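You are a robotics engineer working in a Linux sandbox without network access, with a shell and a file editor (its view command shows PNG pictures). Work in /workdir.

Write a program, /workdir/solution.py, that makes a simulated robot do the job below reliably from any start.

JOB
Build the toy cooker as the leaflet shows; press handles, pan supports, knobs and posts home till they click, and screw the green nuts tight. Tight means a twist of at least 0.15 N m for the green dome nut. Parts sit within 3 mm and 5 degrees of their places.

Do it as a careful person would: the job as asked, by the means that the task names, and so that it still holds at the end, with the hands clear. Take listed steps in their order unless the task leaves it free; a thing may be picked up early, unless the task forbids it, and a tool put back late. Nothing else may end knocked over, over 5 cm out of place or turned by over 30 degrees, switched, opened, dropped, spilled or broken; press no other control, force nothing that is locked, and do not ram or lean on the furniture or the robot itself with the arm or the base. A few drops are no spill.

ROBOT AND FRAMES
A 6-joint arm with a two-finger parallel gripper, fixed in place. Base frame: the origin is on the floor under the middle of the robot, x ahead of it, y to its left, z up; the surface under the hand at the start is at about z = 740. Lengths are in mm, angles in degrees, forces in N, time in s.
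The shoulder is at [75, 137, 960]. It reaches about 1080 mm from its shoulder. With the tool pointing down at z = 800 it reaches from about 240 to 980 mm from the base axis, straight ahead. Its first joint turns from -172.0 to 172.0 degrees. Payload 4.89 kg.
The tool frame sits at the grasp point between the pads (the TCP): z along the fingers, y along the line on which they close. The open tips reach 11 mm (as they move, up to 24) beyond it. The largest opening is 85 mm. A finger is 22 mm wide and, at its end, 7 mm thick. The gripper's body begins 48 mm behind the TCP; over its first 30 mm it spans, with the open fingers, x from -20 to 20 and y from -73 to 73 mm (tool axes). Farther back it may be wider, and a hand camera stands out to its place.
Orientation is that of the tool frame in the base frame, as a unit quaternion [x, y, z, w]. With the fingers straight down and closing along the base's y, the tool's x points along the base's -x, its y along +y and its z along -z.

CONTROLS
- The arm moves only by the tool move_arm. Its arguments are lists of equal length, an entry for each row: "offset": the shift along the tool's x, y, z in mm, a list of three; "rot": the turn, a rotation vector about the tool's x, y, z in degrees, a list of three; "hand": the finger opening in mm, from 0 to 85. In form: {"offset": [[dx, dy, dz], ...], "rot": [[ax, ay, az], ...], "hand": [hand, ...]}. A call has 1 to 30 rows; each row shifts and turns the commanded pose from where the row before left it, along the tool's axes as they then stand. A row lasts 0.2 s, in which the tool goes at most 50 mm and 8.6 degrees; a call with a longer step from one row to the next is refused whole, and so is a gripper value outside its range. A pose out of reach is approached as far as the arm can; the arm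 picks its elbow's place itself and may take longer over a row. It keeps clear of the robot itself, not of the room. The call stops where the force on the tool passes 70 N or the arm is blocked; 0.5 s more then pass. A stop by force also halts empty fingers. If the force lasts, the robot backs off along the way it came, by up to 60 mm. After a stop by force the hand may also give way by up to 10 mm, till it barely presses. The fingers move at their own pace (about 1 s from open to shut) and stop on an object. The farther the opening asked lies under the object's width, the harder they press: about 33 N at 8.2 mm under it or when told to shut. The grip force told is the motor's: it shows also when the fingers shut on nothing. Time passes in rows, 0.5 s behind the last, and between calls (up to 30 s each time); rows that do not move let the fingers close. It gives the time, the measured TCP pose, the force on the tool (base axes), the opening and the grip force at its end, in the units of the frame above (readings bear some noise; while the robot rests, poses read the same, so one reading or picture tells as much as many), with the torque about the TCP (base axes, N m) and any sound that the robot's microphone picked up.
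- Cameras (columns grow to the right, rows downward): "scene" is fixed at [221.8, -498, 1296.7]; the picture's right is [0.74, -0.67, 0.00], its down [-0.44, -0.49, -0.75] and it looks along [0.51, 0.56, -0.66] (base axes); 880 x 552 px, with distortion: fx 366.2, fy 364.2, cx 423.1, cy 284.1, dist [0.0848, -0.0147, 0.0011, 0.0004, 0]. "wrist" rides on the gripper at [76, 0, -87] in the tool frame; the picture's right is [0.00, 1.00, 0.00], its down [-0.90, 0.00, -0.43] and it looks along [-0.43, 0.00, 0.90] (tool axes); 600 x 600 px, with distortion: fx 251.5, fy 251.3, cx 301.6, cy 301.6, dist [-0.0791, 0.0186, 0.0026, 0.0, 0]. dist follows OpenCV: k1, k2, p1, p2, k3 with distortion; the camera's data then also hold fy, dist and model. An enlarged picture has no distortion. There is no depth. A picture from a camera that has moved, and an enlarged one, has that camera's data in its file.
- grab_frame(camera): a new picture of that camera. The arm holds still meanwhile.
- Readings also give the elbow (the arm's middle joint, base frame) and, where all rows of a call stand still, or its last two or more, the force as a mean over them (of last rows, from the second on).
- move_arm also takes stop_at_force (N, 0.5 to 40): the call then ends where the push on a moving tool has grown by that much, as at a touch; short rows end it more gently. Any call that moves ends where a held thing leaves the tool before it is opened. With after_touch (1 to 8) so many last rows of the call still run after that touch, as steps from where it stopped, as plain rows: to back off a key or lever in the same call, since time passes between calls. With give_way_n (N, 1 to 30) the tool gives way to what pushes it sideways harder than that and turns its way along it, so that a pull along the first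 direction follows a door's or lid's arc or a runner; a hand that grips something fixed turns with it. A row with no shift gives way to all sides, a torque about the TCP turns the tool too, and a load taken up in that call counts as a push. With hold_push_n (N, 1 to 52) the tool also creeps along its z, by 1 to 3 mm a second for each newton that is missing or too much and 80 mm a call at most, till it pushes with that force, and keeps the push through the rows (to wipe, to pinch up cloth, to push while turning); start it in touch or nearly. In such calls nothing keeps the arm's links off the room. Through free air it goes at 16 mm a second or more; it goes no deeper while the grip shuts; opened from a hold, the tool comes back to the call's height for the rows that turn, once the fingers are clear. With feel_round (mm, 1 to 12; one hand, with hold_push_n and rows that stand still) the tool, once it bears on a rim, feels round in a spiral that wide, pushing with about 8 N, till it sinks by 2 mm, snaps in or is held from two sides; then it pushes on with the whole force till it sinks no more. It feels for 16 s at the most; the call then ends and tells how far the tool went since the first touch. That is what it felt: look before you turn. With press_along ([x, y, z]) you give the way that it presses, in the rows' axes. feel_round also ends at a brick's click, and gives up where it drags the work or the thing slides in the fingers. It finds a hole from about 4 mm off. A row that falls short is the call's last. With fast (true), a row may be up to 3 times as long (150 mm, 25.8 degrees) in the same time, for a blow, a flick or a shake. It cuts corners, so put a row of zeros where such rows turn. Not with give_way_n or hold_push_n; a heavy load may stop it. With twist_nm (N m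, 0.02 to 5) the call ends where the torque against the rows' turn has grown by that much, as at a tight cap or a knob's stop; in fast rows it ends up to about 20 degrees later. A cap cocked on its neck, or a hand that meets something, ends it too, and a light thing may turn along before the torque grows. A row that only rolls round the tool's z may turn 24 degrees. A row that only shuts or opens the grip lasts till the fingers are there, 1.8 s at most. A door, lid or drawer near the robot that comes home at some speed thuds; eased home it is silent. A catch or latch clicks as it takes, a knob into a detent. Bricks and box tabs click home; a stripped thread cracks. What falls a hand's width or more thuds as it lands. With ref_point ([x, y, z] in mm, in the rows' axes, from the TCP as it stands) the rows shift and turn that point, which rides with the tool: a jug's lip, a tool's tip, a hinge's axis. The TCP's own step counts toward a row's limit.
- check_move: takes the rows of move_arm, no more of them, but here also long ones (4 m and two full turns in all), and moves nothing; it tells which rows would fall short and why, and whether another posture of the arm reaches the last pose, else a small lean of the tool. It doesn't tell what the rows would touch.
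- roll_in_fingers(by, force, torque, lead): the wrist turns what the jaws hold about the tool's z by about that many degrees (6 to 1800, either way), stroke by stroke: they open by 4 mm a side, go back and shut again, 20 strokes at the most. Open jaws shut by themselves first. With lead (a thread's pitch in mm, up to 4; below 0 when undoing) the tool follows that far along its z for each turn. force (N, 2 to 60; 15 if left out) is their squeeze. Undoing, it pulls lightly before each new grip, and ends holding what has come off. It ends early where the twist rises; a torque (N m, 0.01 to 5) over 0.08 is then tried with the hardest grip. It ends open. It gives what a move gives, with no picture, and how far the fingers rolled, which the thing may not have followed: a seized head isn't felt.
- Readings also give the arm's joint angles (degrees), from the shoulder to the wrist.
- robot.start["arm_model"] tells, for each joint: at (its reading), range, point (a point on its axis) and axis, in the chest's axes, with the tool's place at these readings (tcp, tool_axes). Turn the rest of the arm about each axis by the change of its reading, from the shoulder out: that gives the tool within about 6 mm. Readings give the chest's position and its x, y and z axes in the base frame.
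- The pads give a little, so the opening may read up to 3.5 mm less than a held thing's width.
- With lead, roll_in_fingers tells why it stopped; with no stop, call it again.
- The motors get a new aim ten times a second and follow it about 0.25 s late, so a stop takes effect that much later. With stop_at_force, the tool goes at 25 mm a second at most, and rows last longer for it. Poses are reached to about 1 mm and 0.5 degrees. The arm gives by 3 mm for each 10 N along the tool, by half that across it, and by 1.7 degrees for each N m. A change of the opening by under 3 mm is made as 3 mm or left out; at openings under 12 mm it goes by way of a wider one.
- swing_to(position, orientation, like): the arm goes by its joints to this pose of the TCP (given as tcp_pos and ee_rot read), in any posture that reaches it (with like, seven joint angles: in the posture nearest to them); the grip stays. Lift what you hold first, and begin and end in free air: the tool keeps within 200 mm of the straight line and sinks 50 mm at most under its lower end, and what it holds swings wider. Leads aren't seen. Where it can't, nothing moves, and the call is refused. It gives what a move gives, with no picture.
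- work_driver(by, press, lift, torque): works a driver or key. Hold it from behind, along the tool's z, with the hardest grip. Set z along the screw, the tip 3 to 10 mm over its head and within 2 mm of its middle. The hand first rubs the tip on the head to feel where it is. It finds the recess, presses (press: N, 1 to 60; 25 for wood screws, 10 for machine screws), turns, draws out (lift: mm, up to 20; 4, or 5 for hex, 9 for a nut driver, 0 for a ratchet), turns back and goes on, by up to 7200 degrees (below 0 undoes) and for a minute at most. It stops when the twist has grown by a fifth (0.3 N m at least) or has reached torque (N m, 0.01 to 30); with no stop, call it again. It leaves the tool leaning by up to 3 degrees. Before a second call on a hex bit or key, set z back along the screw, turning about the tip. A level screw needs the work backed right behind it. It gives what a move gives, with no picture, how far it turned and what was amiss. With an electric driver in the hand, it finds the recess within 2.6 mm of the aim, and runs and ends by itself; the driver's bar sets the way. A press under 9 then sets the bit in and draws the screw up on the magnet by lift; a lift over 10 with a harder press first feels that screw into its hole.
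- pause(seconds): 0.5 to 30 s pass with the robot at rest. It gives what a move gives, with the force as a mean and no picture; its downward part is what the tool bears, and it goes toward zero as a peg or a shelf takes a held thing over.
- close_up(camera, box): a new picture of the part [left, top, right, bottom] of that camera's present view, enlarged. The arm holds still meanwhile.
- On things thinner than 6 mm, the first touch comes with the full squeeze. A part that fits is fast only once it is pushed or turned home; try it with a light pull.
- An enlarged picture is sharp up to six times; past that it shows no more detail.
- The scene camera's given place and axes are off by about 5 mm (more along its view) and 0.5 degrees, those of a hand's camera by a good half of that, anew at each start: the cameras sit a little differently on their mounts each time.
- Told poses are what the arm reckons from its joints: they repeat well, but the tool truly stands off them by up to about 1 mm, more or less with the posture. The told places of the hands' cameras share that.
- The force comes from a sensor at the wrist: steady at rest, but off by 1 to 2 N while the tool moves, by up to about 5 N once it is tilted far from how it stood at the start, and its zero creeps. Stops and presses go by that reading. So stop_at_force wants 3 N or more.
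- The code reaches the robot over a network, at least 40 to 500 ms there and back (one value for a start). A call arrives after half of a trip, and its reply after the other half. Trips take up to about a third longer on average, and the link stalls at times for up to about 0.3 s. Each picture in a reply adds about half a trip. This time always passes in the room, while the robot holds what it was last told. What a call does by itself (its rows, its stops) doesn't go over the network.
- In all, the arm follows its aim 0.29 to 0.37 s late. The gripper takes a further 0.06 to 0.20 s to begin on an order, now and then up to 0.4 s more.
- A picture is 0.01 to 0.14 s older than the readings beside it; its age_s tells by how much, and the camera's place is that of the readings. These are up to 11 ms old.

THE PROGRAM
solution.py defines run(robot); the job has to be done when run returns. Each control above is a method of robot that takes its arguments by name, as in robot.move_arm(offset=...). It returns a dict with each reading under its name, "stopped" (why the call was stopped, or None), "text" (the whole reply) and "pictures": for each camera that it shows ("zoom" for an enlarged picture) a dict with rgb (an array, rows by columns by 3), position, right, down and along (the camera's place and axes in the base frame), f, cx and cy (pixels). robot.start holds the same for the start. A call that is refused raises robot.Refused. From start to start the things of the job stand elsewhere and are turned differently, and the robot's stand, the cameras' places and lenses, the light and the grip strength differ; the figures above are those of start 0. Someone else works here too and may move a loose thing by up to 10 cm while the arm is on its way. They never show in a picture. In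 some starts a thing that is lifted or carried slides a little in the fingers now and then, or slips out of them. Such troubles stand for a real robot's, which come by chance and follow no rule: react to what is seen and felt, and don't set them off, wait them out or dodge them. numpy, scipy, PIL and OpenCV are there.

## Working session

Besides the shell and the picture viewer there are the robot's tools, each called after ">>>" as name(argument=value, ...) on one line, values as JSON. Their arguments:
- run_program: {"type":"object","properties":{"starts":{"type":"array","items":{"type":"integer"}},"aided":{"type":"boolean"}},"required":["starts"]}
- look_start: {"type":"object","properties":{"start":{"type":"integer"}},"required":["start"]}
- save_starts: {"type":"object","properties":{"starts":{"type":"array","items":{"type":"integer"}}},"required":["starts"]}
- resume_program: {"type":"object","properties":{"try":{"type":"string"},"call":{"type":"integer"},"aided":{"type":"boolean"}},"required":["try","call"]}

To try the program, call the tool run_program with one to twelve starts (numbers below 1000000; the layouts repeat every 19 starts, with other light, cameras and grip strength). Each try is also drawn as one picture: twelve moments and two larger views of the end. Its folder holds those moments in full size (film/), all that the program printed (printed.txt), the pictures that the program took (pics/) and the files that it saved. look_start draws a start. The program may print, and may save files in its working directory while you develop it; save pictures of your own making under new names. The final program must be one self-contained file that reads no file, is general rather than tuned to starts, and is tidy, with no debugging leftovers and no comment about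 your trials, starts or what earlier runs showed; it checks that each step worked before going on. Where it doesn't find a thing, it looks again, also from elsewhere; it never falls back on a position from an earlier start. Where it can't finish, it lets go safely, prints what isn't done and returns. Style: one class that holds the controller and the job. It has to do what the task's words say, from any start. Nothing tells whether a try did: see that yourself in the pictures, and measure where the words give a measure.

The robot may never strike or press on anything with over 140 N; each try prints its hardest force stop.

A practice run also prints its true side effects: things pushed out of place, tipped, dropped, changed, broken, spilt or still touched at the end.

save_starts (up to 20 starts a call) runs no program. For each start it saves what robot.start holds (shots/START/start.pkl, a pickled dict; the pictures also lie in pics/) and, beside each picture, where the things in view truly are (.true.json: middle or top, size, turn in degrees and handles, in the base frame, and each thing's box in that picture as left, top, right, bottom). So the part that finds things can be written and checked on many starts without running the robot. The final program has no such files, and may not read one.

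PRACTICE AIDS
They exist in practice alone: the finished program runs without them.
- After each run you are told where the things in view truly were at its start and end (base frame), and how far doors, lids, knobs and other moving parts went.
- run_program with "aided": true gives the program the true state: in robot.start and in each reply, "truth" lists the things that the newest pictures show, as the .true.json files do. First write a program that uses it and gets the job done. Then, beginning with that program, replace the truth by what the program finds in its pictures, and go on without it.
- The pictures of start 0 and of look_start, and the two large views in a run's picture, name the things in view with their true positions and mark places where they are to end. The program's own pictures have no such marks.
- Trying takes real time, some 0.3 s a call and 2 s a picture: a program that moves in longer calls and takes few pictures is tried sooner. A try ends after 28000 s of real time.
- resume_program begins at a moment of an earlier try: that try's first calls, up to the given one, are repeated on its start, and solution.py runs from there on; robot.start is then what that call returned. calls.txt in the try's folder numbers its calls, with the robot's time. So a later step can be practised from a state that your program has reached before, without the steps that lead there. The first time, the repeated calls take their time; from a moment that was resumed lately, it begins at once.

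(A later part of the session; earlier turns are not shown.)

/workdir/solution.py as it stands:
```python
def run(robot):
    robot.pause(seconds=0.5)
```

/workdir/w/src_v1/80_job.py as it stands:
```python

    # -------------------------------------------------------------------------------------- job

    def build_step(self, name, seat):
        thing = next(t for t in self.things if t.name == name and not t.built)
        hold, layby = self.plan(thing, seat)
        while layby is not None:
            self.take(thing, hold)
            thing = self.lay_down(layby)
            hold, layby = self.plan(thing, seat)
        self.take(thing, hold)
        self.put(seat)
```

```bash
cd /workdir && ls src w && wc -l src/* && cat w/final.py && cat w/build.sh
```

```text
src:
10_head.py
20_shapes.py
30_arm.py
40_vision.py
50_survey.py
60_plan.py
70_hands.py
80_job.py
dev_drop.py
dev_nut.py
dev_probe.py
dev_run.py
dev_run1.py
dev_run2.py
dev_soft.py
dev_step.py
dev_survey.py
dev_tail.py

w:
_e.py
_p.py
_res.py
_v.py
a.png
at.py
b.png
belief.py
bench.py
body1.py
body2.pkl
body2.py
body3.py
build.sh
c.png
cal1.pkl
cal1.py
col.py
drops.py
ed.py
ex.py
final.py
final_solution.py
h.py
hand.py
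last.py
lay.py
layouts.pkl
leaf0.png
leaf1.png
lg.sh
maps.py
mont.py
p1.py
parts2.py
pick.py
rec.py
rep.py
resume.py
sc0.png
sc1.png
shape.py
side.py
slid.py
sp.py
src_v1
src_v2
src_v3
t_arm.py
t_arm2.py
t_dbg.py
t_dbg2.py
t_dbg3.py
t_drag.py
t_ex.py
t_far.py
t_far2.py
t_far3.py
t_flip.py
t_load.py
t_look.py
t_model.out
t_model.py
t_old.py
t_old2.py
t_plan.py
t_rescue.py
t_route.py
t_seek.py
t_sp.py
t_sp2.py
t_spot.py
t_spout.py
t_spout2.py
t_spout3.py
t_survey.py
t_tint.py
t_x.py
    75 src/10_head.py
   291 src/20_shapes.py
   327 src/30_arm.py
   302 src/40_vision.py
   420 src/50_survey.py
   149 src/60_plan.py
   356 src/70_hands.py
    92 src/80_job.py
    40 src/dev_drop.py
    16 src/dev_nut.py
    16 src/dev_probe.py
     4 src/dev_run.py
     6 src/dev_run1.py
    30 src/dev_run2.py
     6 src/dev_soft.py
     5 src/dev_step.py
    27 src/dev_survey.py
    49 src/dev_tail.py
  2211 total
# builds the final single file from the sources
import glob,re,sys
text=''.join(open(f).read() for f in sorted(glob.glob('/workdir/src/[1-8]0_*.py')))
lines=[l for l in text.split('\n') if not re.match(r'\s*self\.(debug|record|status|checkpoint)\(',l)]
text='\n'.join(lines).rstrip('\n')+'\n\n\ndef run(robot):\n    CookerBuilder(robot).build()\n'
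text=re.sub(r'\n{4,}','\n\n\n',text)
out=sys.argv[1] if len(sys.argv)>1 else '/workdir/w/final_solution.py'
open(out,'w').write(text); compile(text,out,'exec')
print(out,len(text.split('\n')),'lines')
#!/bin/bash
cd /workdir; cat src/[1-8]0_*.py src/dev_tail.py "$@" > solution.py; python3 -m py_compile solution.py && wc -l solution.py
```

```bash
cd /workdir && cat src/80_job.py
```

```text
    # -------------------------------------------------------------------------------------- job

    def fetch(self, name, seat):
        """Gets a part into the hand, in a grip that serves for its seat."""
        for _ in range(7):
            loose = [t for t in self.things[::-1] if t.name == name and t.seat is None]
            if not loose:
                raise Setback(f"the {name} is not in sight")
            plan = next(filter(None, (self.plan(thing, seat) for thing in loose)), None)
            if plan is None:
                if not any(self.seat_grips(loose[0], rest, seat, 1.5, 25) for rest in KINDS[name].rests):
                    raise Setback(f"no room at the seat of the {name}")
                self.drag(loose[0])
                continue
            self.take(plan.thing, plan.hold)
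            if self.held and plan.layby is None:
                return
            if self.held:
                self.lay_down(plan.layby)
        raise Setback(f"no way to take the {name} to its seat")

    def do_step(self, name, seat):
        """Gets a part fast in its seat, from wherever things stand."""
        if not self.surveyed:
            self.survey()
        if self.unsure and not self.held:
            self.take_stock()
        thing = next((t for t in self.things if t.seat is seat), None)
        if thing is None:
            if not self.held:
                self.fetch(name, seat)
            thing = self.put(seat)
        if thing.done:
            return
        if name == "nut":
            self.screw(thing)
        elif KINDS[name].clicks:
            self.press_home(thing)
        elif not (thing.examined or self.sits(thing, all_round=True)):
            self.give_up(thing, "has left its seat")
        thing.done, thing.examined = True, False

    def recover(self, keep):
        """Gets the hand free after a setback. A load is kept, or put back where it was taken."""
        self.aim, self.unsure = self.tool(), True
        if self.held and not keep:
            origin = self.held.origin
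            self.lay_down(origin.pose, origin.host, doubt=origin.host is None)
        if not self.held:
            self.set_fingers(max(self.opening, 24))
            self.move(self.raised(self.aim, max(self.aim[2, 3], self.table_z + 200)), step=20)

    def persist(self, name, seat, tries=8):
        """Keeps at a step through setbacks; tells whether it got done."""
        for left in reversed(range(tries)):
            try:
                self.do_step(name, seat)
                return True
            except (Setback, self.robot.Refused) as trouble:
                print(f"Setback at the {name}: {trouble}")
                self.debug("SETBACK", trouble)
                self.checkpoint()
            with contextlib.suppress(Setback, self.robot.Refused):
                self.recover(keep=left and (left % 2 or name in ("post", "panel")))
        return False

    def withdraw(self):
        """Sets down whatever is still in the hand, and takes the hand clear."""
        with contextlib.suppress(Setback, self.robot.Refused):
            if self.held:
                self.move(shifted(self.aim, (self.table_z - self.aim[2, 3]) * UP), stop_at_force=4)
                thing = self.thing(self.held.name, self.tool() @ self.held.pose)
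                self.let_go(thing)
                self.leave(thing)
            self.travel(pose(540, -30, self.table_z + 330) @ DOWN)

    def open_steps(self):
        """The steps that are still to do, in their order."""
        return [(name, seat) for name, seat in STEPS
                if not any(t.seat is seat and t.done for t in self.things)]

    def build(self):
        """Does the leaflet's steps in their order, and again any that come undone."""
        for _ in range(2 * len(STEPS)):
            self.debug("=====", len(STEPS) - len(self.open_steps()), *[name for name, _ in self.open_steps()[:1]])
            if not (self.open_steps() and self.persist(*self.open_steps()[0])):
                break
            self.checkpoint()
        self.withdraw()
        if self.open_steps():
            print("Not done:", ", ".join(name for name, _ in self.open_steps()))
```

```bash
cd /workdir && cat src/70_hands.py
```

```text
    # ---------------------------------------------------------------------------------- looking

    def look_at(self, thing):
        """Takes a thing's place anew from close by. If it is not there, it is given up for lost."""
        view = self.close_view(carry(thing.pose, self.part_cloud(thing.name)), 18)
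        shifts = np.r_[[0 * UP], lathe([(6, 0)], sides=6), lathe([(12, 0)], sides=2)]
        fit = max((self.fit([view], thing.name, shifted(thing.pose, shift), [4, 4, 0, 0, 0, 5],
                            (5, 2.5, 1.2, 0.8), [thing])
                   for shift in carry(pose(yaw=yaw_of(self.footing(thing))), shifts)),
                  key=lambda fit: fit.merit)
        self.debug("look", thing.name, untwist(inverse(self.footing(thing)) @ fit.pose @ inverse(thing.rest.pose)), "share %.2f" % fit.share, fit.worth, fit.points)
        self.record("look", [view], thing.name, thing.pose, fit.pose)
        if fit.share > 0.35 or fit.share > 0.25 and apart(fit.pose, thing.pose)[0] < 3:
            thing.pose = fit.pose
        elif not thing.examined:
            self.give_up(thing, "is not where it was")
        thing.examined = False

    def give_up(self, thing, why):
        """Strikes a thing off the list, so that it will be sought again."""
        self.things, self.lost = self.others(thing), thing
        raise Setback(f"the {thing.name} {why}")

    def load_view(self):
        return self.close_view(carry(self.tool() @ self.held.pose, self.part_cloud(self.held.name)), 14)

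    def fit_load(self, view, slides, spread, reaches=(5, 2.5, 1.2, 0.7)):
        """The best fit of the load, as a pose in the hand. It is tried after each of these slides
        between the pads: level, along the fingers and swung."""
        held, tool = self.held, self.tool_in(view)
        lean = np.degrees(np.arctan2(-tool[2, 0], -tool[2, 2]))
        pads = tool @ pose(z=finger_tip(held.hold.width) - 6, pitch=lean)
        guesses = [shifted(pads @ pose(x, pitch=swing) @ inverse(pads) @ tool @ held.pose, z * tool[:3, 2])
                   for x, z, swing in slides]
        fit = max((self.fit([view], held.name, T, spread, reaches, axes=pads) for T in guesses),
                  key=lambda fit: fit.merit)
        self.debug("load", held.name, untwist(inverse(pads) @ fit.pose @ inverse(tool @ held.pose) @ pads).round(1), round(fit.share, 2), fit.worth, fit.points)
        self.record("load", [view], held.name, tool @ held.pose, fit.pose)
        fit.pose = inverse(tool) @ fit.pose
        return fit

    def look_at_load(self):
        """Takes anew how the load lies in the fingers: about as it was or, if it clearly fits
        better so, slid or swung between the pads."""
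        held, view = self.held, self.load_view()
        across, up, roll, pitch, yaw = ((0.7, 3, 3, 3, 3) if held.name == "spout"
                                        else (1.5, 1.5, 0.7, 1.5, 1.5))
        swing = 4.0 if KINDS[held.name].span > 45 else 0.7
        fit = self.fit_load(view, [(0, 0, 0)], [across, 1, up, roll, pitch, yaw], (3, 1.5, 0.7))
        loose = [0 if held.name == "nut" else 2 * across, 1, 4, roll, swing, yaw]
        for slides in ([(0, 0, 0)], [(0, z, 0) for z in (5, 10, 15, 20, 25, -5, -10, -15)],
                       [(0, 3, 3 * swing), (0, 3, -3 * swing)]):
            other = self.fit_load(view, slides, loose)
            if other.merit > fit.merit + 0.3 * fit.points:
                fit = other
        if fit.share > 0.25:
            held.pose = fit.pose

    def look_across(self):
        """Fits the load where its depth in the fingers is known."""
        return self.fit_load(self.load_view(), [(x, 0, 0) for x in (0, -5, 5)], [3, 1, 0, 0.7, 0, 1.5])

    def look_at_body(self):
        """Takes the body's place anew, as the hand's camera sees it from here; tells how much of
        its outline is where it should be."""
        body, view = self.find("body"), self.wide_view()
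        fit = self.fit([view], "body", body.pose, [2, 2, 1, 0, 0, 0.7], (3, 1.5, 0.8), [body])
        self.debug("body", untwist(inverse(body.pose) @ fit.pose), "share %.2f" % fit.share)
        self.record("body", [view], "body", body.pose, fit.pose)
        if fit.share > 0.25:
            self.shift(body, fit.pose)
        return fit.share

    def follow_body(self):
        """Finds the body again from higher up, with the load in hand."""
        body, here, views = self.find("body"), self.aim, []
        for yaw in (0, 70, -70):
            T = pose(*here[:3, 3], yaw=yaw) @ shifted(here, -here[:3, 3])
            T = self.raised(T, max(here[2, 3] + 40, body.pose[2, 3] + 150))
            if self.clearance(T, self.opening, load=True) > 10:
                self.travel(T)
                views.append(self.wide_view())
        if not self.locate(body, views or [self.wide_view()]):
            raise Setback("the body is not in sight")

    def sits(self, thing, all_round=False):
        """Whether pictures, from here or from all round, show a part in its seat."""
        what = KINDS[thing.name]
        views = (self.look_round(carry(thing.pose, what.middle), what.span) if all_round
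                 else [self.close_view(carry(thing.pose, self.part_cloud(thing.name)), 10)])
        fit = self.fit(views, thing.name, thing.pose, [0.7, 0.7, 2, 2, 2, 2], (3, 1.5, 0.8), [thing])
        aside, height, angle = self.slip(thing, fit.pose)
        self.debug("sits", thing.name, np.array([aside, height, angle]), "share %.2f" % fit.share, fit.worth, fit.points)
        self.record("built", views, thing.name, thing.pose, fit.pose)
        seen = fit.worth > -0.25 * fit.points if thing.name == "panel" else fit.share > 0.3
        return seen and aside < 2.5 and height < (2.5 if thing.name == "nut" else 4) and angle < 4

    # --------------------------------------------------------------------------------- handling

    def take(self, thing, hold):
        """Picks a thing up and lifts it clear, unless a close look shows that there is no room."""
        self.opening = hold.ajar
        self.travel(self.lookout(thing, self.footing(thing) @ hold.approach))
        self.look_at(thing)
        if self.room_to_take(thing, hold) < 0:
            return
        T = self.footing(thing) @ hold.approach
        back = self.lookout(thing, T)
        self.move(back, still=1)
        if self.move(T, stop_at_force=8):
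            self.debug("stopped short", untwist(inverse(self.tool()) @ T))
            self.blocked.append(T)
            self.move(back)
            self.give_up(thing, "is in the fingers' way")
        self.trim(T, within=1.2)
        off = (inverse(self.tool()) @ T)[:3, 3] * [1, 0, 1]
        self.set_fingers(hold.width - 10)
        self.debug("grip", thing.name, "lean", hold.lean, "skew", hold.skew, "off", off, "width", self.now["grip_width"], "force", self.now["gripper_force"], self.now["wrist_force"])
        if not self.gripping(hold) or self.now["grip_width"] > hold.width + 4:
            self.set_fingers(hold.ajar)
            self.move(back)
            self.give_up(thing, "did not come between the fingers as meant")
        self.things = self.others(thing)
        self.held = SimpleNamespace(name=thing.name, hold=hold, origin=thing,
                                    pose=pose(*off) @ inverse(hold.pose) @ thing.rest.pose)
        self.lift(30)

    def lift(self, height):
        """Lifts the load off what bears it. If it holds fast there, it is let go."""
        if self.move(shifted(self.aim, height * UP), step=3, stop_at_force=10):
            self.push(2)
            thing = self.thing(self.held.name, self.tool() @ self.held.pose)
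            self.let_go(thing)
            self.leave(thing)
            self.give_up(thing, "is stuck")

    def let_go(self, thing):
        """Opens the fingers on the load, which from now on is this thing."""
        held, self.held = self.held, None
        self.things.append(thing)
        self.set_fingers(held.hold.ajar)
        self.aim = self.tool()

    def leave(self, thing):
        """Draws the open hand back from a thing, then up."""
        back = self.aim @ pose(z=-40)
        up = self.raised(back, max(back[2, 3], self.lookout(thing, self.aim)[2, 3]))
        self.send(self.line(self.aim, back, 15) + self.line(back, up, 25), still=3)

    def over(self, T, height):
        """The tool's pose that holds the load so high over the pose T."""
        return shifted(T, height * UP) @ inverse(self.held.pose)

    def height(self, T):
        """How high the load is over the pose T."""
        return (self.tool() @ self.held.pose)[2, 3] - T[2, 3]

    def push(self, force, **options):
        """Presses straight down, then eases off. Tells whether feeling round found a way in."""
        down = (-self.aim[2, :3]).round(4).tolist()
        sank = self.send([], still=5, hold_push_n=force, press_along=down, **options)
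        self.send([], still=4, hold_push_n=2, press_along=down)
        return sank

    def lay_down(self, T, host=None, doubt=False):
        """Lays the load down at the pose T, and looks how it lies if that is in doubt."""
        self.travel(self.over(T, 25))
        self.look_at_load()
        if host:
            self.lower(self.over(T, 18))
            self.trim(self.over(T, 18))
        else:
            self.move(self.over(T, self.height(T)))
        self.move(shifted(self.aim, -(self.height(T) + 4) * UP), step=3, stop_at_force=4)
        self.debug("laid", self.height(T), self.now["stopped"], self.now["wrist_force"])
        thing = self.thing(self.held.name, T, host)
        self.let_go(thing)
        self.leave(thing)
        if doubt or self.footing(thing)[2, 2] < 0.9:
            self.things = self.others(thing)
            self.examine(thing.name, [T])

    def drag(self, thing):
        """Slides a thing that no grip gets at over the table, and looks how it then lies."""
        T, shift = self.stroke(thing)
        self.set_fingers(0)
        self.travel(shifted(T, 25 * UP))
        if self.move(shifted(T, -4 * UP), step=2, stop_at_force=3):
            self.move(shifted(self.aim, -2 * UP))
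        self.debug("drag", thing.name, shift, self.tool()[2, 3] - T[2, 3], self.now["wrist_force"])
        self.move(shifted(self.aim, shift), step=3, stop_at_force=12)
        self.debug("dragged", self.tool()[:3, 3] - T[:3, 3], self.now["wrist_force"])
        self.move(shifted(self.aim, 50 * UP))
        self.things, self.opening = self.others(thing), 85.0
        self.examine(thing.name, [shifted(thing.pose, share * shift) for share in (0.8, 0)])

    def hover(self, seat):
        """Brings the load over its seat and looks at both; gives the pose that it is to take."""
        held = self.held
        for tries in range(3):
            place, _ = self.best_seat(held.name, seat, held.pose, held.hold.ajar)
            if place is None:
                raise Setback(f"no room at the seat of the {held.name}")
            self.travel(self.over(self.find("body").pose @ place, KINDS[held.name].entry + 24))
            self.look_at_load()
            if self.look_at_body() > (0.25 if tries else 0.5):
                return self.find("body").pose @ place
            self.follow_body()
        raise Setback("the body is not where it was")

    def gauge(self, T):
        """Sets the load down beside its way in: on the studs or, the panel, on the body. That
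        presses it level and tells its depth in the fingers, which pictures leave open. Gives the
        fit of a picture that is taken afterwards."""
        held, entry = self.held, KINDS[self.held.name].entry
        if held.name == "panel":
            beside, level = shifted(T, -24 * self.find("body").pose[:3, 1]), 0.0
        else:
            beside, level = max((shifted(T, side * self.aim[:3, 1]) for side in (-7, 7)),
                                key=lambda S: self.clearance(self.over(S, entry), held.hold.ajar)), entry
        self.move(self.over(beside, max(self.height(T), entry + 12)))
        self.lower(self.over(beside, level + 22))
        if not self.move(self.over(beside, level - 14), step=4, stop_at_force=5):
            self.move(self.over(beside, entry + 24), step=10)
            raise Setback(f"the {held.name} met nothing beside its seat")
        self.push(6)
        self.status("gauged", T)
        off = inverse(T) @ self.tool() @ held.pose
        held.pose = inverse(self.tool()) @ T @ pose(*off[:2, 3], level, yaw_of(off))
        self.move(shifted(self.aim, (entry + 12 - level) * UP), step=20)
        fit = self.look_across()
        if fit.share > 0.3:
            held.pose = fit.pose
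        return fit

    def enter_small(self, T):
        """Lowers a small part into its seat, as far as the finger tips stay clear; a nut, to the
        start of its thread. A low part that bears on the rim feels round. A tall one would only
        swing in the fingers, so it is lifted and tried a little to the side."""
        name, clicks = self.held.name, self.clicks
        entry, tall, inside = KINDS[name].entry, name in ("spout", "post"), 7 if name == "nut" else 4.5
        floor = max(T[2, 3], self.find("body").pose[2, 3]) + 1.2

        def leeway():
            return carry(self.tool(), self.hand_cloud(self.now["grip_width"]))[:, 2].min() - floor

        def under(height):
            return self.height(T) < height or self.clicks > clicks or leeway() < 1

        if name == "nut":
            self.gauge(T)
        for nudge in NUDGES if tall else NUDGES[:1]:
            above = self.over(shifted(T, T[:3, :2] @ nudge), entry + 4)
            self.lower(above)
            self.trim(above)
            self.status("above", T)
            self.move(shifted(self.aim, -min(entry + 7, leeway()) * UP), step=3, stop_at_force=4)
            self.status("down", T)
            if not under(1.5):
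                self.push(8)
                self.status("pushed", T)
            if under(entry - 4):
                break
        if not under(inside) and under(entry - 4 if tall else entry + 6):
            if self.push(10, feel_round=3.5) and name == "nut":
                inside = entry
            self.status("felt", T)
        return under(inside)

    def enter_long(self, T):
        """Lowers a long part into its seat. It swings in the fingers if an end catches, so it is
        looked at when just inside, and else lifted and tried a little to the side."""
        entry = KINDS[self.held.name].entry
        for nudge in NUDGES:
            before = self.gauge(T)
            above = shifted(T, T[:3, :2] @ nudge)
            self.lower(self.over(above, entry + 3))
            self.trim(self.over(above, entry + 3), lever=130)
            self.status("above", T)
            self.move(shifted(self.aim, -9 * UP), step=1.5, stop_at_force=4)
            self.status("down", T)
            after = self.look_across()
            level = after.share >= 0.5 * before.share and apart(after.pose, before.pose)[0] < 2.5
            if self.height(T) < entry - 4 and (level or before.share < 0.3):
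                self.move(shifted(self.aim, -(self.height(T) + 3) * UP), step=4, stop_at_force=6)
                self.status("further", T)
                if self.height(T) < 3:
                    return True
            self.lift(entry + 24 - self.height(T))
            self.look_at_load()
        return False

    def put(self, seat):
        """Brings the load to its seat, sets it in and looks whether it sits."""
        name, what = self.held.name, KINDS[self.held.name]
        T = self.hover(seat)
        clicks = self.clicks
        if not (self.enter_long(T) if what.span > 200 else self.enter_small(T)):
            self.lift(what.entry + 24 - self.height(T))
            raise Setback(f"the {name} did not go into its seat")
        self.status("pressed", T)
        thing = self.thing(name, T, self.find("body"), seat)
        self.let_go(thing)
        if name != "nut":
            self.leave(thing)
            thing.done = self.clicks > clicks or not what.clicks
            if not self.sits(thing, all_round=name == "panel"):
                self.give_up(thing, "does not sit as it should")
        return thing

    def press_home(self, thing):
        """Presses on a part's top with the shut fingers till it clicks."""
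        top = carry(thing.pose, KINDS[thing.name].corners)[:, 2].max()
        poses = [pose(*thing.pose[:2, 3], top + finger_tip(0), yaw_of(self.aim) + 180 + yaw) @ DOWN
                 for yaw in sorted(range(-180, 180, 30), key=abs)]
        T = max(poses, key=lambda T: min(self.clearance(T, 0, [thing], close=True), 10))
        self.set_fingers(0)
        self.travel(shifted(T, 14 * UP))
        self.move(shifted(T, -3 * UP), step=3, stop_at_force=6)
        clicks = self.clicks
        for force in (20, 35, 50):
            if self.clicks == clicks:
                self.push(force)
                self.debug("top press", force, self.tool()[2, 3] - T[2, 3], self.now["wrist_force"], self.clicks - clicks)
        height = self.tool()[2, 3] - T[2, 3]
        self.move(shifted(self.aim, 40 * UP))
        if self.clicks == clicks and not -4 < height < 2:
            self.give_up(thing, "did not click home")

    def screw(self, nut):
        """Screws a nut down on its stud till it is tight."""
        body, hold = self.find("body"), grip(2 * DOME[0][0], 6.5, 0)
        self.opening = hold.ajar
        home = nut.examined and self.slip(nut, body.pose @ nut.seat)[1] < 2
        if apart(self.aim, nut.pose)[0] > 45:
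            place, _ = self.best_seat("nut", nut.seat, inverse(hold.pose), hold.ajar)
            if place is None:
                raise Setback("no room at the nut")
            self.travel(shifted(body.pose @ place @ hold.pose, 50 * UP))
            if self.look_at_body() < 0.25:
                raise Setback("the body is not where it was")
        nut.pose = body.pose @ nut.seat
        T = pose(*nut.pose[:3, 3], yaw_of(self.aim) + 180) @ hold.pose
        for _ in range(6):
            self.lower(T)
            self.trim(T, within=0.7)
            self.call("roll_in_fingers", by=1800, force=20, torque=0.25, lead=1.0)
            self.aim = self.tool()
            self.debug("rolled", {k: v for k, v in self.now.items() if k in ("stopped", "tcp_pos", "grip_width")}, self.now["text"].split("fingers rolled")[-1][:22].split())
            if self.now["stopped"]:
                break
        tight = "torque asked" in (self.now["stopped"] or "")
        self.leave(nut)
        if not (tight and (home or self.sits(nut))):
            self.give_up(nut, "is not screwed home")
```

```bash
cd /workdir && cat src/50_survey.py
```

```text
    # ----------------------------------------------------------------- what is known of the room

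    def find(self, name):
        return next((thing for thing in self.things if thing.name == name), None)

    @staticmethod
    def thing(name, T, host=None, seat=None):
        """A thing at a pose, with the way in which it rests there. It moves with its host."""
        what = KINDS[name]
        poses = T @ what.twins
        level = poses[:, 2, :3] @ np.array([rest.pose[2, :3] for rest in what.rests]).T
        twin, rest = np.unravel_index(level.round(6).argmax(), level.shape)
        return SimpleNamespace(name=name, pose=poses[twin], rest=what.rests[rest], host=host,
                               seat=seat, done=False, examined=False)

    @staticmethod
    def footing(thing):
        """The frame under a thing in which its grips are given."""
        return thing.pose @ inverse(thing.rest.pose)

    def riders(self, host):
        return [thing for thing in self.things if thing.host is host]

    def shift(self, thing, T):
        """Notes a new pose for a thing, and with it for those that it bears."""
        for rider in self.riders(thing):
            rider.pose = T @ inverse(thing.pose) @ rider.pose
        thing.pose = T

    def missing(self, name):
        """How many things of a kind are not accounted for."""
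        return KINDS[name].count - sum(thing.name == name for thing in self.things)

    def on_table(self, points, margin):
        return np.all(abs(carry(inverse(self.table.pose), points)[..., :2])
                      < self.table.half - margin, axis=-1)

    def table_region(self):
        """The corner and the size of a map that holds the table."""
        corners = carry(self.table.pose, slab(*(2 * self.table.half + 60), 0, 0))[:, :2]
        return corners.min(0), np.ptp(corners, axis=0)

    # ----------------------------------------------------------------------------------- survey

    def tour(self):
        """Pictures of the whole table from two rows of places high over it, other ones each time."""
        shift = (0, 45, -45)[self.tours % 3]
        self.tours += 1
        self.opening, views = 85.0, []
        for x, y, lean in ((540, -400, 0), (540, -30, 0), (540, 340, 0),
                           (770, 330, 15), (770, -30, 10), (770, -400, 15)):
            self.travel(pose(x - abs(shift), y + shift, self.table_z + 330, pitch=-lean) @ DOWN)
            views.append(self.wide_view())
        return views

    def learn_table(self, views):
        """Takes the table's colour, the commonest ahead of the robot, and its outline."""
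        x, y = np.meshgrid(np.arange(520, 940, 8.0), np.arange(-560, 480, 8.0))
        grid = np.c_[x.ravel(), y.ravel(), np.full(x.size, self.table_z)]
        tints = []
        for view in views:
            uv = self.project(view, grid).astype(int)
            uv = uv[np.all((uv >= 0) & (uv < view.rgb.shape[0]), axis=1)]
            tints.append(view.tint[uv[:, 1], uv[:, 0]][~self.cover(view)[uv[:, 1], uv[:, 0]]])
        tints = np.concatenate(tints)
        colour = np.median(tints, axis=0)
        for radius in (0.2, 0.15, 0.1, 0.1, 0.07, 0.07):
            colour = np.median(tints[np.linalg.norm((tints - colour)[:, :2], axis=1) < radius], axis=0)
        self.table_colour = self.table_colour + colour.astype(np.float32)
        for view in views:
            view.tint = view.tint - colour.astype(np.float32)
        corner, step = np.array([150.0, -1000.0]), 6.0
        chart = self.plan_view(views, "table", self.table_z, corner, (1300, 2000), step)
        labels, _ = ndimage.label(ndimage.binary_opening(chart > 0.5, iterations=2))
        sizes = np.bincount(labels.ravel(), minlength=2)
        sizes[0] = 0
        if sizes.max() < 2000:
            raise Setback("the table is not in sight")
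        rows, columns = np.nonzero(sizes[labels] > 0.15 * sizes.max())
        spots = corner + step * np.c_[columns, rows]
        middle, size, angle = cv2.minAreaRect(spots.astype(np.float32))
        turns = round(angle / 90)
        self.table = SimpleNamespace(pose=pose(*middle, self.table_z, angle - 90 * turns),
                                     half=np.roll(size, turns) / 2)

    def settle(self, thing, views, T):
        """Fits a thing that is level, and taken to be near T, to the pictures. What it bears
        counts toward the fit's worth."""
        self.shift(thing, T)
        fit = self.fit(views, thing.name, T, [8, 8, 0, 0, 0, 8], (8, 4, 2), [thing])
        self.shift(thing, fit.pose)
        for rider in self.riders(thing):
            fit.worth += self.fit(views, rider.name, rider.pose, [1, 1, 0, 0, 0, 0], (2,), [rider]).worth
        return fit

    def locate(self, fixture, views, known=True):
        """Takes anew where the body, the leaflet or the rack stands. If the body has moved, the
        parts that merely rest in it want another look."""
        name = fixture.name
        region = (fixture.pose[:2, 3] - 330, (660, 660)) if known else None
        spots = self.spot(views, name, [fixture.rest], 2, region=region,
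                          ignore=[fixture, *self.riders(fixture)])
        guesses = [T @ pose(yaw=yaw) for score, T in spots if score > 0.8 * spots[0][0]
                   for yaw in ((0,) if name == "leaflet" else (0, 180))]
        before = fixture.pose
        fits = [self.settle(fixture, views, T) for T in [before] * known + guesses]
        self.debug("locate", name, [round(s, 2) for s, _ in spots], [(f.pose[:2, 3].round(1).tolist(), round(float(yaw_of(f.pose)), 1), round(f.share, 2), f.worth) for f in fits])
        best = max(fits, key=lambda fit: fit.worth, default=None)
        seen = best is not None and max([best.share] + [score for score, _ in spots]) > 0.3
        self.shift(fixture, best.pose if seen else before)
        for rider in self.riders(fixture):
            if rider.name in ("sink", "spout") and apart(before, fixture.pose)[0] > 3:
                rider.done = False
        return seen

    def chart_fixtures(self, views):
        """Begins the list of things anew, with the body, the leaflet and the rack."""
        self.things = []
        for name in FIXTURES:
            fixture = self.thing(name, np.eye(4))
            self.things.append(fixture)
            if name == "block":
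                self.things += [self.thing(part, place, fixture) for part, place in RACKED]
            if not self.locate(fixture, views, known=False):
                raise Setback(f"the {name} is not in sight")

    def chart_parts(self, views):
        """Adds the loose parts that lie on the table in their usual ways."""
        for name in LOOSE:
            rests = KINDS[name].rests[:2 if name == "spout" else 1]
            spots = self.spot(views, name, rests, KINDS[name].count + 2)
            found = []
            for score, T in spots:
                if score > max(0.4, 0.6 * spots[0][0]):
                    thing = self.thing(name, T)
                    found.append((score + self.settle(thing, views, thing.pose).share, thing))
            found.sort(key=lambda pair: -pair[0])
            self.debug(name, [round(s, 2) for s, _ in spots], [(t.pose[:2, 3].round().tolist(), round(yaw_of(t.pose)), round(m, 2)) for m, t in found])
            self.things += [thing for merit, thing in found[:KINDS[name].count] if merit > 0.75]

    def circle_body(self):
        """Pictures of the body from all round."""
        body = self.find("body")
        heading = self.joints_for(self.raised(shifted(DOWN, body.pose[:3, 3]), body.pose[2, 3] + 150))[0]
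        views = []
        for yaw, lean in zip(range(-150, 151, 60), (0, 22, -15, 22, -15, 0)):
            for share in (1, 0.5, 0):
                T = (pose(*body.pose[:3, 3], yaw=heading + yaw, pitch=180 + share * lean)
                     @ pose(x=-70, z=-150))
                if self.clearance(T, self.opening) > 30:
                    self.travel(T)
                    views.append(self.wide_view())
                    break
        return views

    def calibrate(self, views):
        """Finds how the hand camera sits on its mount: so that all pictures agree on the body."""
        body = self.find("body")
        marks = np.concatenate([slab(300 * k, 190 * k, 0, 0)[::2] for k in (0.3, 0.8)])
        guesses = []
        for view in views:
            spots = self.spot([view], "body", [body.rest], 1, region=(body.pose[:2, 3] - 240, (480, 480)),
                              ignore=[body])
            T = spots[0][1] if spots else body.pose
            ray = T[:3, 3] - self.camera(view)[:3, 3]
            guesses.append([shifted(T, share * ray) for share in (0, -0.05, 0.05)])
        for reaches in ((8, 4, 2), (3, 1.5, 1.0)):
            fits = [max((self.fit([view], "body", T, [6, 6, 8, 1.5, 1.5, 2], reaches, [body])
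                         for T in poses), key=lambda fit: fit.share) for view, poses in zip(views, guesses)]
            seen = [(view, self.project(view, carry(fit.pose, marks)))
                    for view, fit in zip(views, fits) if fit.share > 0.6]
            self.debug("calibration shares", [round(f.share, 2) for f in fits])
            if len(seen) < 4:
                raise Setback("the body is not where it was seen")

            def misfit(v):
                self.mount_error = twist(v[:6])
                points = carry(pose(*v[6:]), marks)
                return np.concatenate([(self.project(view, points) - uv).ravel() / 0.3
                                       for view, uv in seen] + [v[:6] / [3, 3, 8, 0.5, 0.5, 0.5]])

            guess = np.r_[untwist(self.mount_error), body.pose[:3, 3], yaw_of(body.pose)]
            answer = least_squares(misfit, guess, loss="soft_l1", f_scale=2.0).x
            scatter = 0.3 * np.std(misfit(answer)[:-6])
            self.debug("mount", answer.round(2), "rms px", round(scatter, 2))
            if scatter > 1.5:
                raise Setback("the pictures of the body disagree")
            body.pose = pose(*answer[6:])
            guesses = [[body.pose]] * len(views)
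        self.table_z = body.pose[2, 3] - body.rest.pose[2, 3]

    def survey(self):
        """Finds the table and the large things, calibrates the camera, then finds the parts."""
        self.mount_error = np.eye(4)
        views = self.tour()
        self.learn_table(views)
        self.chart_fixtures(views)
        self.calibrate(self.circle_body())
        body = self.find("body").pose
        self.chart_fixtures(views)
        moved = apart(body, self.find("body").pose)[0] > 5
        self.find("body").pose = body
        self.chart_parts(views)
        self.surveyed, self.unsure = True, moved or any(map(self.missing, KINDS))

    # ------------------------------------------------------------- looking for what has strayed

    def shows(self, views, thing):
        """Whether the pictures show a thing's paint where it is thought to be."""
        what, painted, filled = KINDS[thing.name], 0, 1e-6
        for view in views:
            inside = self.silhouette(view, thing.pose, [s for s in what.shape if s.paint == what.paint]) > 0
            inside &= ~self.cover(view, self.maskers(None, self.table_z + 40, [thing]))
            painted, filled = painted + self.painted(view, what.paint)[inside].sum(), filled + inside.sum()
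        self.debug("shows", thing.name, round(painted / filled, 2), round(filled))
        return painted > 0.42 * filled

    def look_round(self, point, span):
        """Enlarged pictures, from sides far apart, of what lies round a point."""
        back = pose(x=-15, z=-95 - 0.45 * span)
        poses = [pose(*point, yaw=yaw, pitch=lean) @ DOWN @ pose(yaw=roll) @ back
                 for lean, yaws in ((0, 1), (18, 8), (36, 8)) for yaw in range(0, 360, 360 // yaws)
                 for roll in range(0, 360, 60)]
        poses = [T for T in poses if self.clearance(T, self.opening) > 25]
        eyes = np.array([carry(T, self.mount[:3, 3]) for T in poses]).reshape(-1, 3)
        ways = (eyes - point) / np.linalg.norm(eyes - point, axis=1, keepdims=True)
        ball = point + 0.25 * span * np.r_[lathe([(1, 0)], sides=6), [UP]]
        merit = (np.array([-self.hidden(eye, ball).mean() for eye in eyes]) - (ways[:, 2] < 0.72)
                 - np.array([abs(self.joints_for(T)[5]) for T in poses]) / 900)
        novelty, views = 2 * ways[:, 2], []
        for _ in range(min(4, len(poses))):
            best = np.argmax(merit + novelty)
            novelty = np.minimum(novelty, np.linalg.norm(ways - ways[best], axis=1))
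            self.travel(poses[best])
            views.append(self.close_view([point], 0.6 * span + 22))
        return views

    def patch(self, view, paint, T, name):
        """The pixels of a paint that no known thing accounts for round a thing at the pose T, and
        the pixels that are free to judge; both at a fifth of the picture's size."""
        what = KINDS[name]
        z = carry(T, what.corners)[:, 2].min() + 8 if paint == "wood" else np.inf
        free = ~self.cover(view, self.maskers(paint, z))
        shown = self.painted(view, paint) & free
        if paint == "steel":
            busy = self.painted(view, "busy") & ~free & ~self.cover(view)
            shown, free = shown | busy, ~self.cover(view)
        shown = ndimage.binary_fill_holes(ndimage.binary_closing(shown[::5, ::5], iterations=2))
        labels, _ = ndimage.label(shown)
        ball = solids(None, *tube([0 * UP] * 2, what.span / 2 + 8))
        near = self.silhouette(view, T @ pose(*what.middle), ball, 5) > 0
        sizes = np.bincount(labels[near], minlength=2)[1:]
        return np.isin(labels, 1 + np.flatnonzero(sizes > max(0.25 * sizes.max(), 20))), free[::5, ::5]

    def likely_poses(self, views, name, T):
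        """The poses in which a thing would best fill the patches of its paints round the pose T."""
        what, patches, rays = KINDS[name], [], []
        shapes = {paint: [s for s in what.shape if s.paint == paint and not s.mark]
                  for paint in (what.paint, "wood")}
        for view, (paint, shape) in itertools.product(views, shapes.items()):
            patch, free = self.patch(view, paint, T, name)
            if shape and patch.any():
                patches.append((view, shape, patch, free))
            if paint == what.paint and patch.any():
                camera, pixel = self.camera(view), 5 * np.argwhere(patch).mean(0)[::-1]
                way = camera[:3, :3] @ np.linalg.solve(view.K, np.r_[pixel, 1])
                rays.append((np.eye(3) - np.outer(way, way) / (way @ way), camera[:3, 3]))
        if len(rays) < 2:
            return []
        centre = self.cloud(shapes[what.paint]).mean(0)
        point = np.linalg.solve(sum(P for P, _ in rays) + 1e-3 * np.eye(3),
                                sum(P @ eye for P, eye in rays) + 1e-3 * carry(T, centre))

        def overlap(S):
            total = 0.0
            for view, shape, patch, free in patches:
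                fill = (self.silhouette(view, S, shape, 5) > 0) & free
                total += (fill & patch).sum() / (fill | patch).sum()
            return total

        def best(frames, most=1):
            return sorted(frames, key=lambda F: overlap(F @ pose(*-centre)), reverse=True)[:most]

        rng, turns = np.random.default_rng(0), Rotation.random(500, random_state=0).as_rotvec(degrees=True)
        frames = best([twist(np.r_[point, turn]) for turn in turns], 5)
        for rest in what.rests:
            stance = shifted(rest.pose, -rest.pose[:3, 3])
            frames += best([pose(*point, yaw) @ stance for yaw in range(0, 360, 10)])
        for size in (1, 0.7, 0.5, 0.3):
            jolt = size * np.array([4, 4, 4, 12, 12, 12])
            frames = [best([F] + [F @ twist(rng.normal(0, jolt)) for _ in range(20)])[0] for F in frames]
        return [F @ pose(*-centre) for F in frames]

    def slots(self, name):
        """The free places that are meant for a kind of thing: (host, place) pairs."""
        return [(host, place) for host, places in ((self.find("body"), STEPS), (self.find("block"), RACKED))
                for part, place in places if part == name
                and not any(t.seat is place or t.name == name and self.slip(t, host.pose @ place)[0] < 10
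                            for t in self.things)]

    @staticmethod
    def slip(thing, T):
        """How far a thing is off a pose: sideways, upward and in angle."""
        poses = inverse(T) @ thing.pose @ KINDS[thing.name].twins
        off = poses[np.trace(poses, axis1=1, axis2=2).argmax()]
        return np.linalg.norm(off[:2, 3]), off[2, 3], apart(np.eye(4), off)[1]

    def spot_anywhere(self, views, name, rests, most, region=None):
        """The likeliest places within reach of a thing on the table, on the body and on the rack."""
        spots = self.spot(views, name, rests, most + 2, region)
        spots = [(score, T) for score, T in spots if apart(T, pose(*self.shoulder))[0] < 1080][:most]
        for host in (self.find("body"), self.find("block")):
            round_host = host.pose[:2, 3] - 220, (440, 440)
            spots += self.spot(views, name, rests, most, region or round_host, host=host)
        return spots

    def sunk(self, name, T):
        """How deep a thing would lie in the table, the body or the rack."""
        cloud = carry(T, self.part_cloud(name))
        return -min(0, cloud[:, 2].min() - self.table_z,
                    *(self.gap(cloud, self.find(host)).min() for host in ("body", "block")))

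    def recognise(self, views, name, T):
        """The best fit of a thing near the pose T. It is tried in its likely poses, jolted out of the
        best ones as long as none fits well, and at last turned over and round."""
        what, rng, fits = KINDS[name], np.random.default_rng(0), []
        for view in views if what.paint == "steel" else ():
            self.mask_seams(view)
        region = carry(T, what.middle)[:2] - what.span, (2 * what.span, 2 * what.span)
        slots = [host.pose @ place for host, place in self.slots(name)]
        slots = [S for S in slots if apart(S, T)[0] < 80]
        deepest = 6 + max([self.sunk(name, S) for S in slots], default=0)

        def attempt(S, change=np.eye(4)):
            S = S @ pose(*what.middle) @ change @ pose(*-what.middle)
            fits.append(self.fit(views, name, S, [5, 5, 5, 12, 12, 12], (6, 3, 1.5)))
            fits[-1].sound = self.sunk(name, fits[-1].pose) < deepest
            fits.sort(key=lambda fit: (fit.sound, fit.worth), reverse=True)

        spots = [S for rest in what.rests for _, S in self.spot_anywhere(views, name, [rest], 1, region)]
        for S in [T] + slots + spots + self.likely_poses(views, name, T):
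            attempt(S)
        turns = [pose(yaw=yaw, roll=roll) for yaw in (0, 90, 180, 270) for roll in (0, 180)]
        jolt = np.r_[3 + np.ptp(what.corners, axis=0) / 14, [min(12, 1200 / what.span)] * 3]
        while len(fits) < 80 and fits[0].share < 0.85 and fits[0].worth > -0.5 * fits[0].points:
            turn = turns[rng.integers(8) * (len(fits) % 2)]
            attempt(rng.choice(fits[:4]).pose, twist(rng.normal(0, jolt)) @ turn)
        leading = fits[0].pose
        for turn in turns:
            attempt(leading, turn)
        self.debug("examine", name, len(fits), [(round(f.share, 2), f.worth, round(float(f.pose[2, 2]), 2)) for f in fits[:4]])
        best = self.fit(views, name, fits[0].pose, [2, 2, 2, 4, 4, 4], (2, 1))
        best.share *= fits[0].sound * min(1, best.points / 300)
        self.record("examine", views, name, T, best.pose)
        return best

    def examine(self, name, poses):
        """Looks closely for a thing near these poses in turn, however it lies, and notes it where it
        fits best. Tells whether it was found."""
        what, best = KINDS[name], SimpleNamespace(share=0.0)
        for T in poses:
            for _ in range(2):
                middle = carry(T, what.middle)
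                fit = self.recognise(self.look_round(middle, what.span), name, T)
                T = fit.pose
                if fit.share < 0.3 or np.linalg.norm(carry(T, what.middle) - middle) < 0.3 * what.span + 15:
                    break
            best = max(best, fit, key=lambda fit: fit.share)
            if best.share > 0.6:
                break
        if best.share < 0.35:
            return False
        self.things.append(self.as_found(name, best.pose))
        self.debug("found", name, best.pose[:3, 3], "rest", [r is self.things[-1].rest for r in what.rests].index(True), "tilt", np.degrees(np.arccos(min(self.footing(self.thing(name, best.pose))[2, 2], 1))).round(1), "z", round(self.footing(self.things[-1])[2, 3] - self.table_z, 1), "share", round(best.share, 2), self.things[-1].host and self.things[-1].host.name, self.things[-1].seat is not None)
        return True

    def as_found(self, name, T):
        """A thing that was seen at the pose T, with the face, the host or the seat that bears it."""
        thing = self.thing(name, T)
        base = self.footing(thing)
        for z in (self.table_z, self.find("body").pose[2, 3]):
            if base[2, 2] > 0.99 and abs(base[2, 3] - z) < 3:
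                thing.pose = pose(*base[:2, 3], z, yaw_of(base)) @ thing.rest.pose
        cloud = carry(thing.pose, self.part_cloud(name))
        for host in (self.find("body"), self.find("block")):
            if cloud[:, 2].min() > self.table_z + 3 and self.gap(cloud, host).min() < 15:
                thing.host = host
        for host, place in self.slots(name):
            aside, height, angle = self.slip(thing, host.pose @ place)
            if (host.name == "body" and aside < 2 + KINDS[name].span / 50 and angle < 5
                    and height < (7 if name == "nut" else 3)):
                thing.host, thing.seat = host, place
        thing.examined = True
        return thing

    def seek(self, name, views):
        """Examines the places where the pictures show something like a thing that is missing,
        and the one where it was last."""
        what = KINDS[name]
        spots = self.spot_anywhere(views, name, what.rests[::-1], 3)
        if self.lost and self.lost.name == name:
            spots.append((0.4, self.lost.pose))
        spots += [(0.3, host.pose @ place) for host, place in self.slots(name) if what.paint == "wood"]
        spots.sort(key=lambda pair: -pair[0])
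        self.debug("seek", name, [(round(s, 2), T[:3, 3].round().tolist()) for s, T in spots])
        return self.examine(name, [T for _, T in spots[:5]])

    def take_stock(self):
        """Looks whether everything is where it is thought to be, and seeks what is not."""
        views = self.tour()
        for name in FIXTURES:
            if not self.locate(self.find(name), views) and name == "body":
                raise Setback("the body is not in sight")
        self.things = [t for t in self.things if t.name in FIXTURES or t.host or t.name == "panel"
                       or self.shows(views, t)]
        for name in KINDS:
            while self.missing(name) and self.seek(name, views):
                pass
        self.lost, self.unsure = None, False
```

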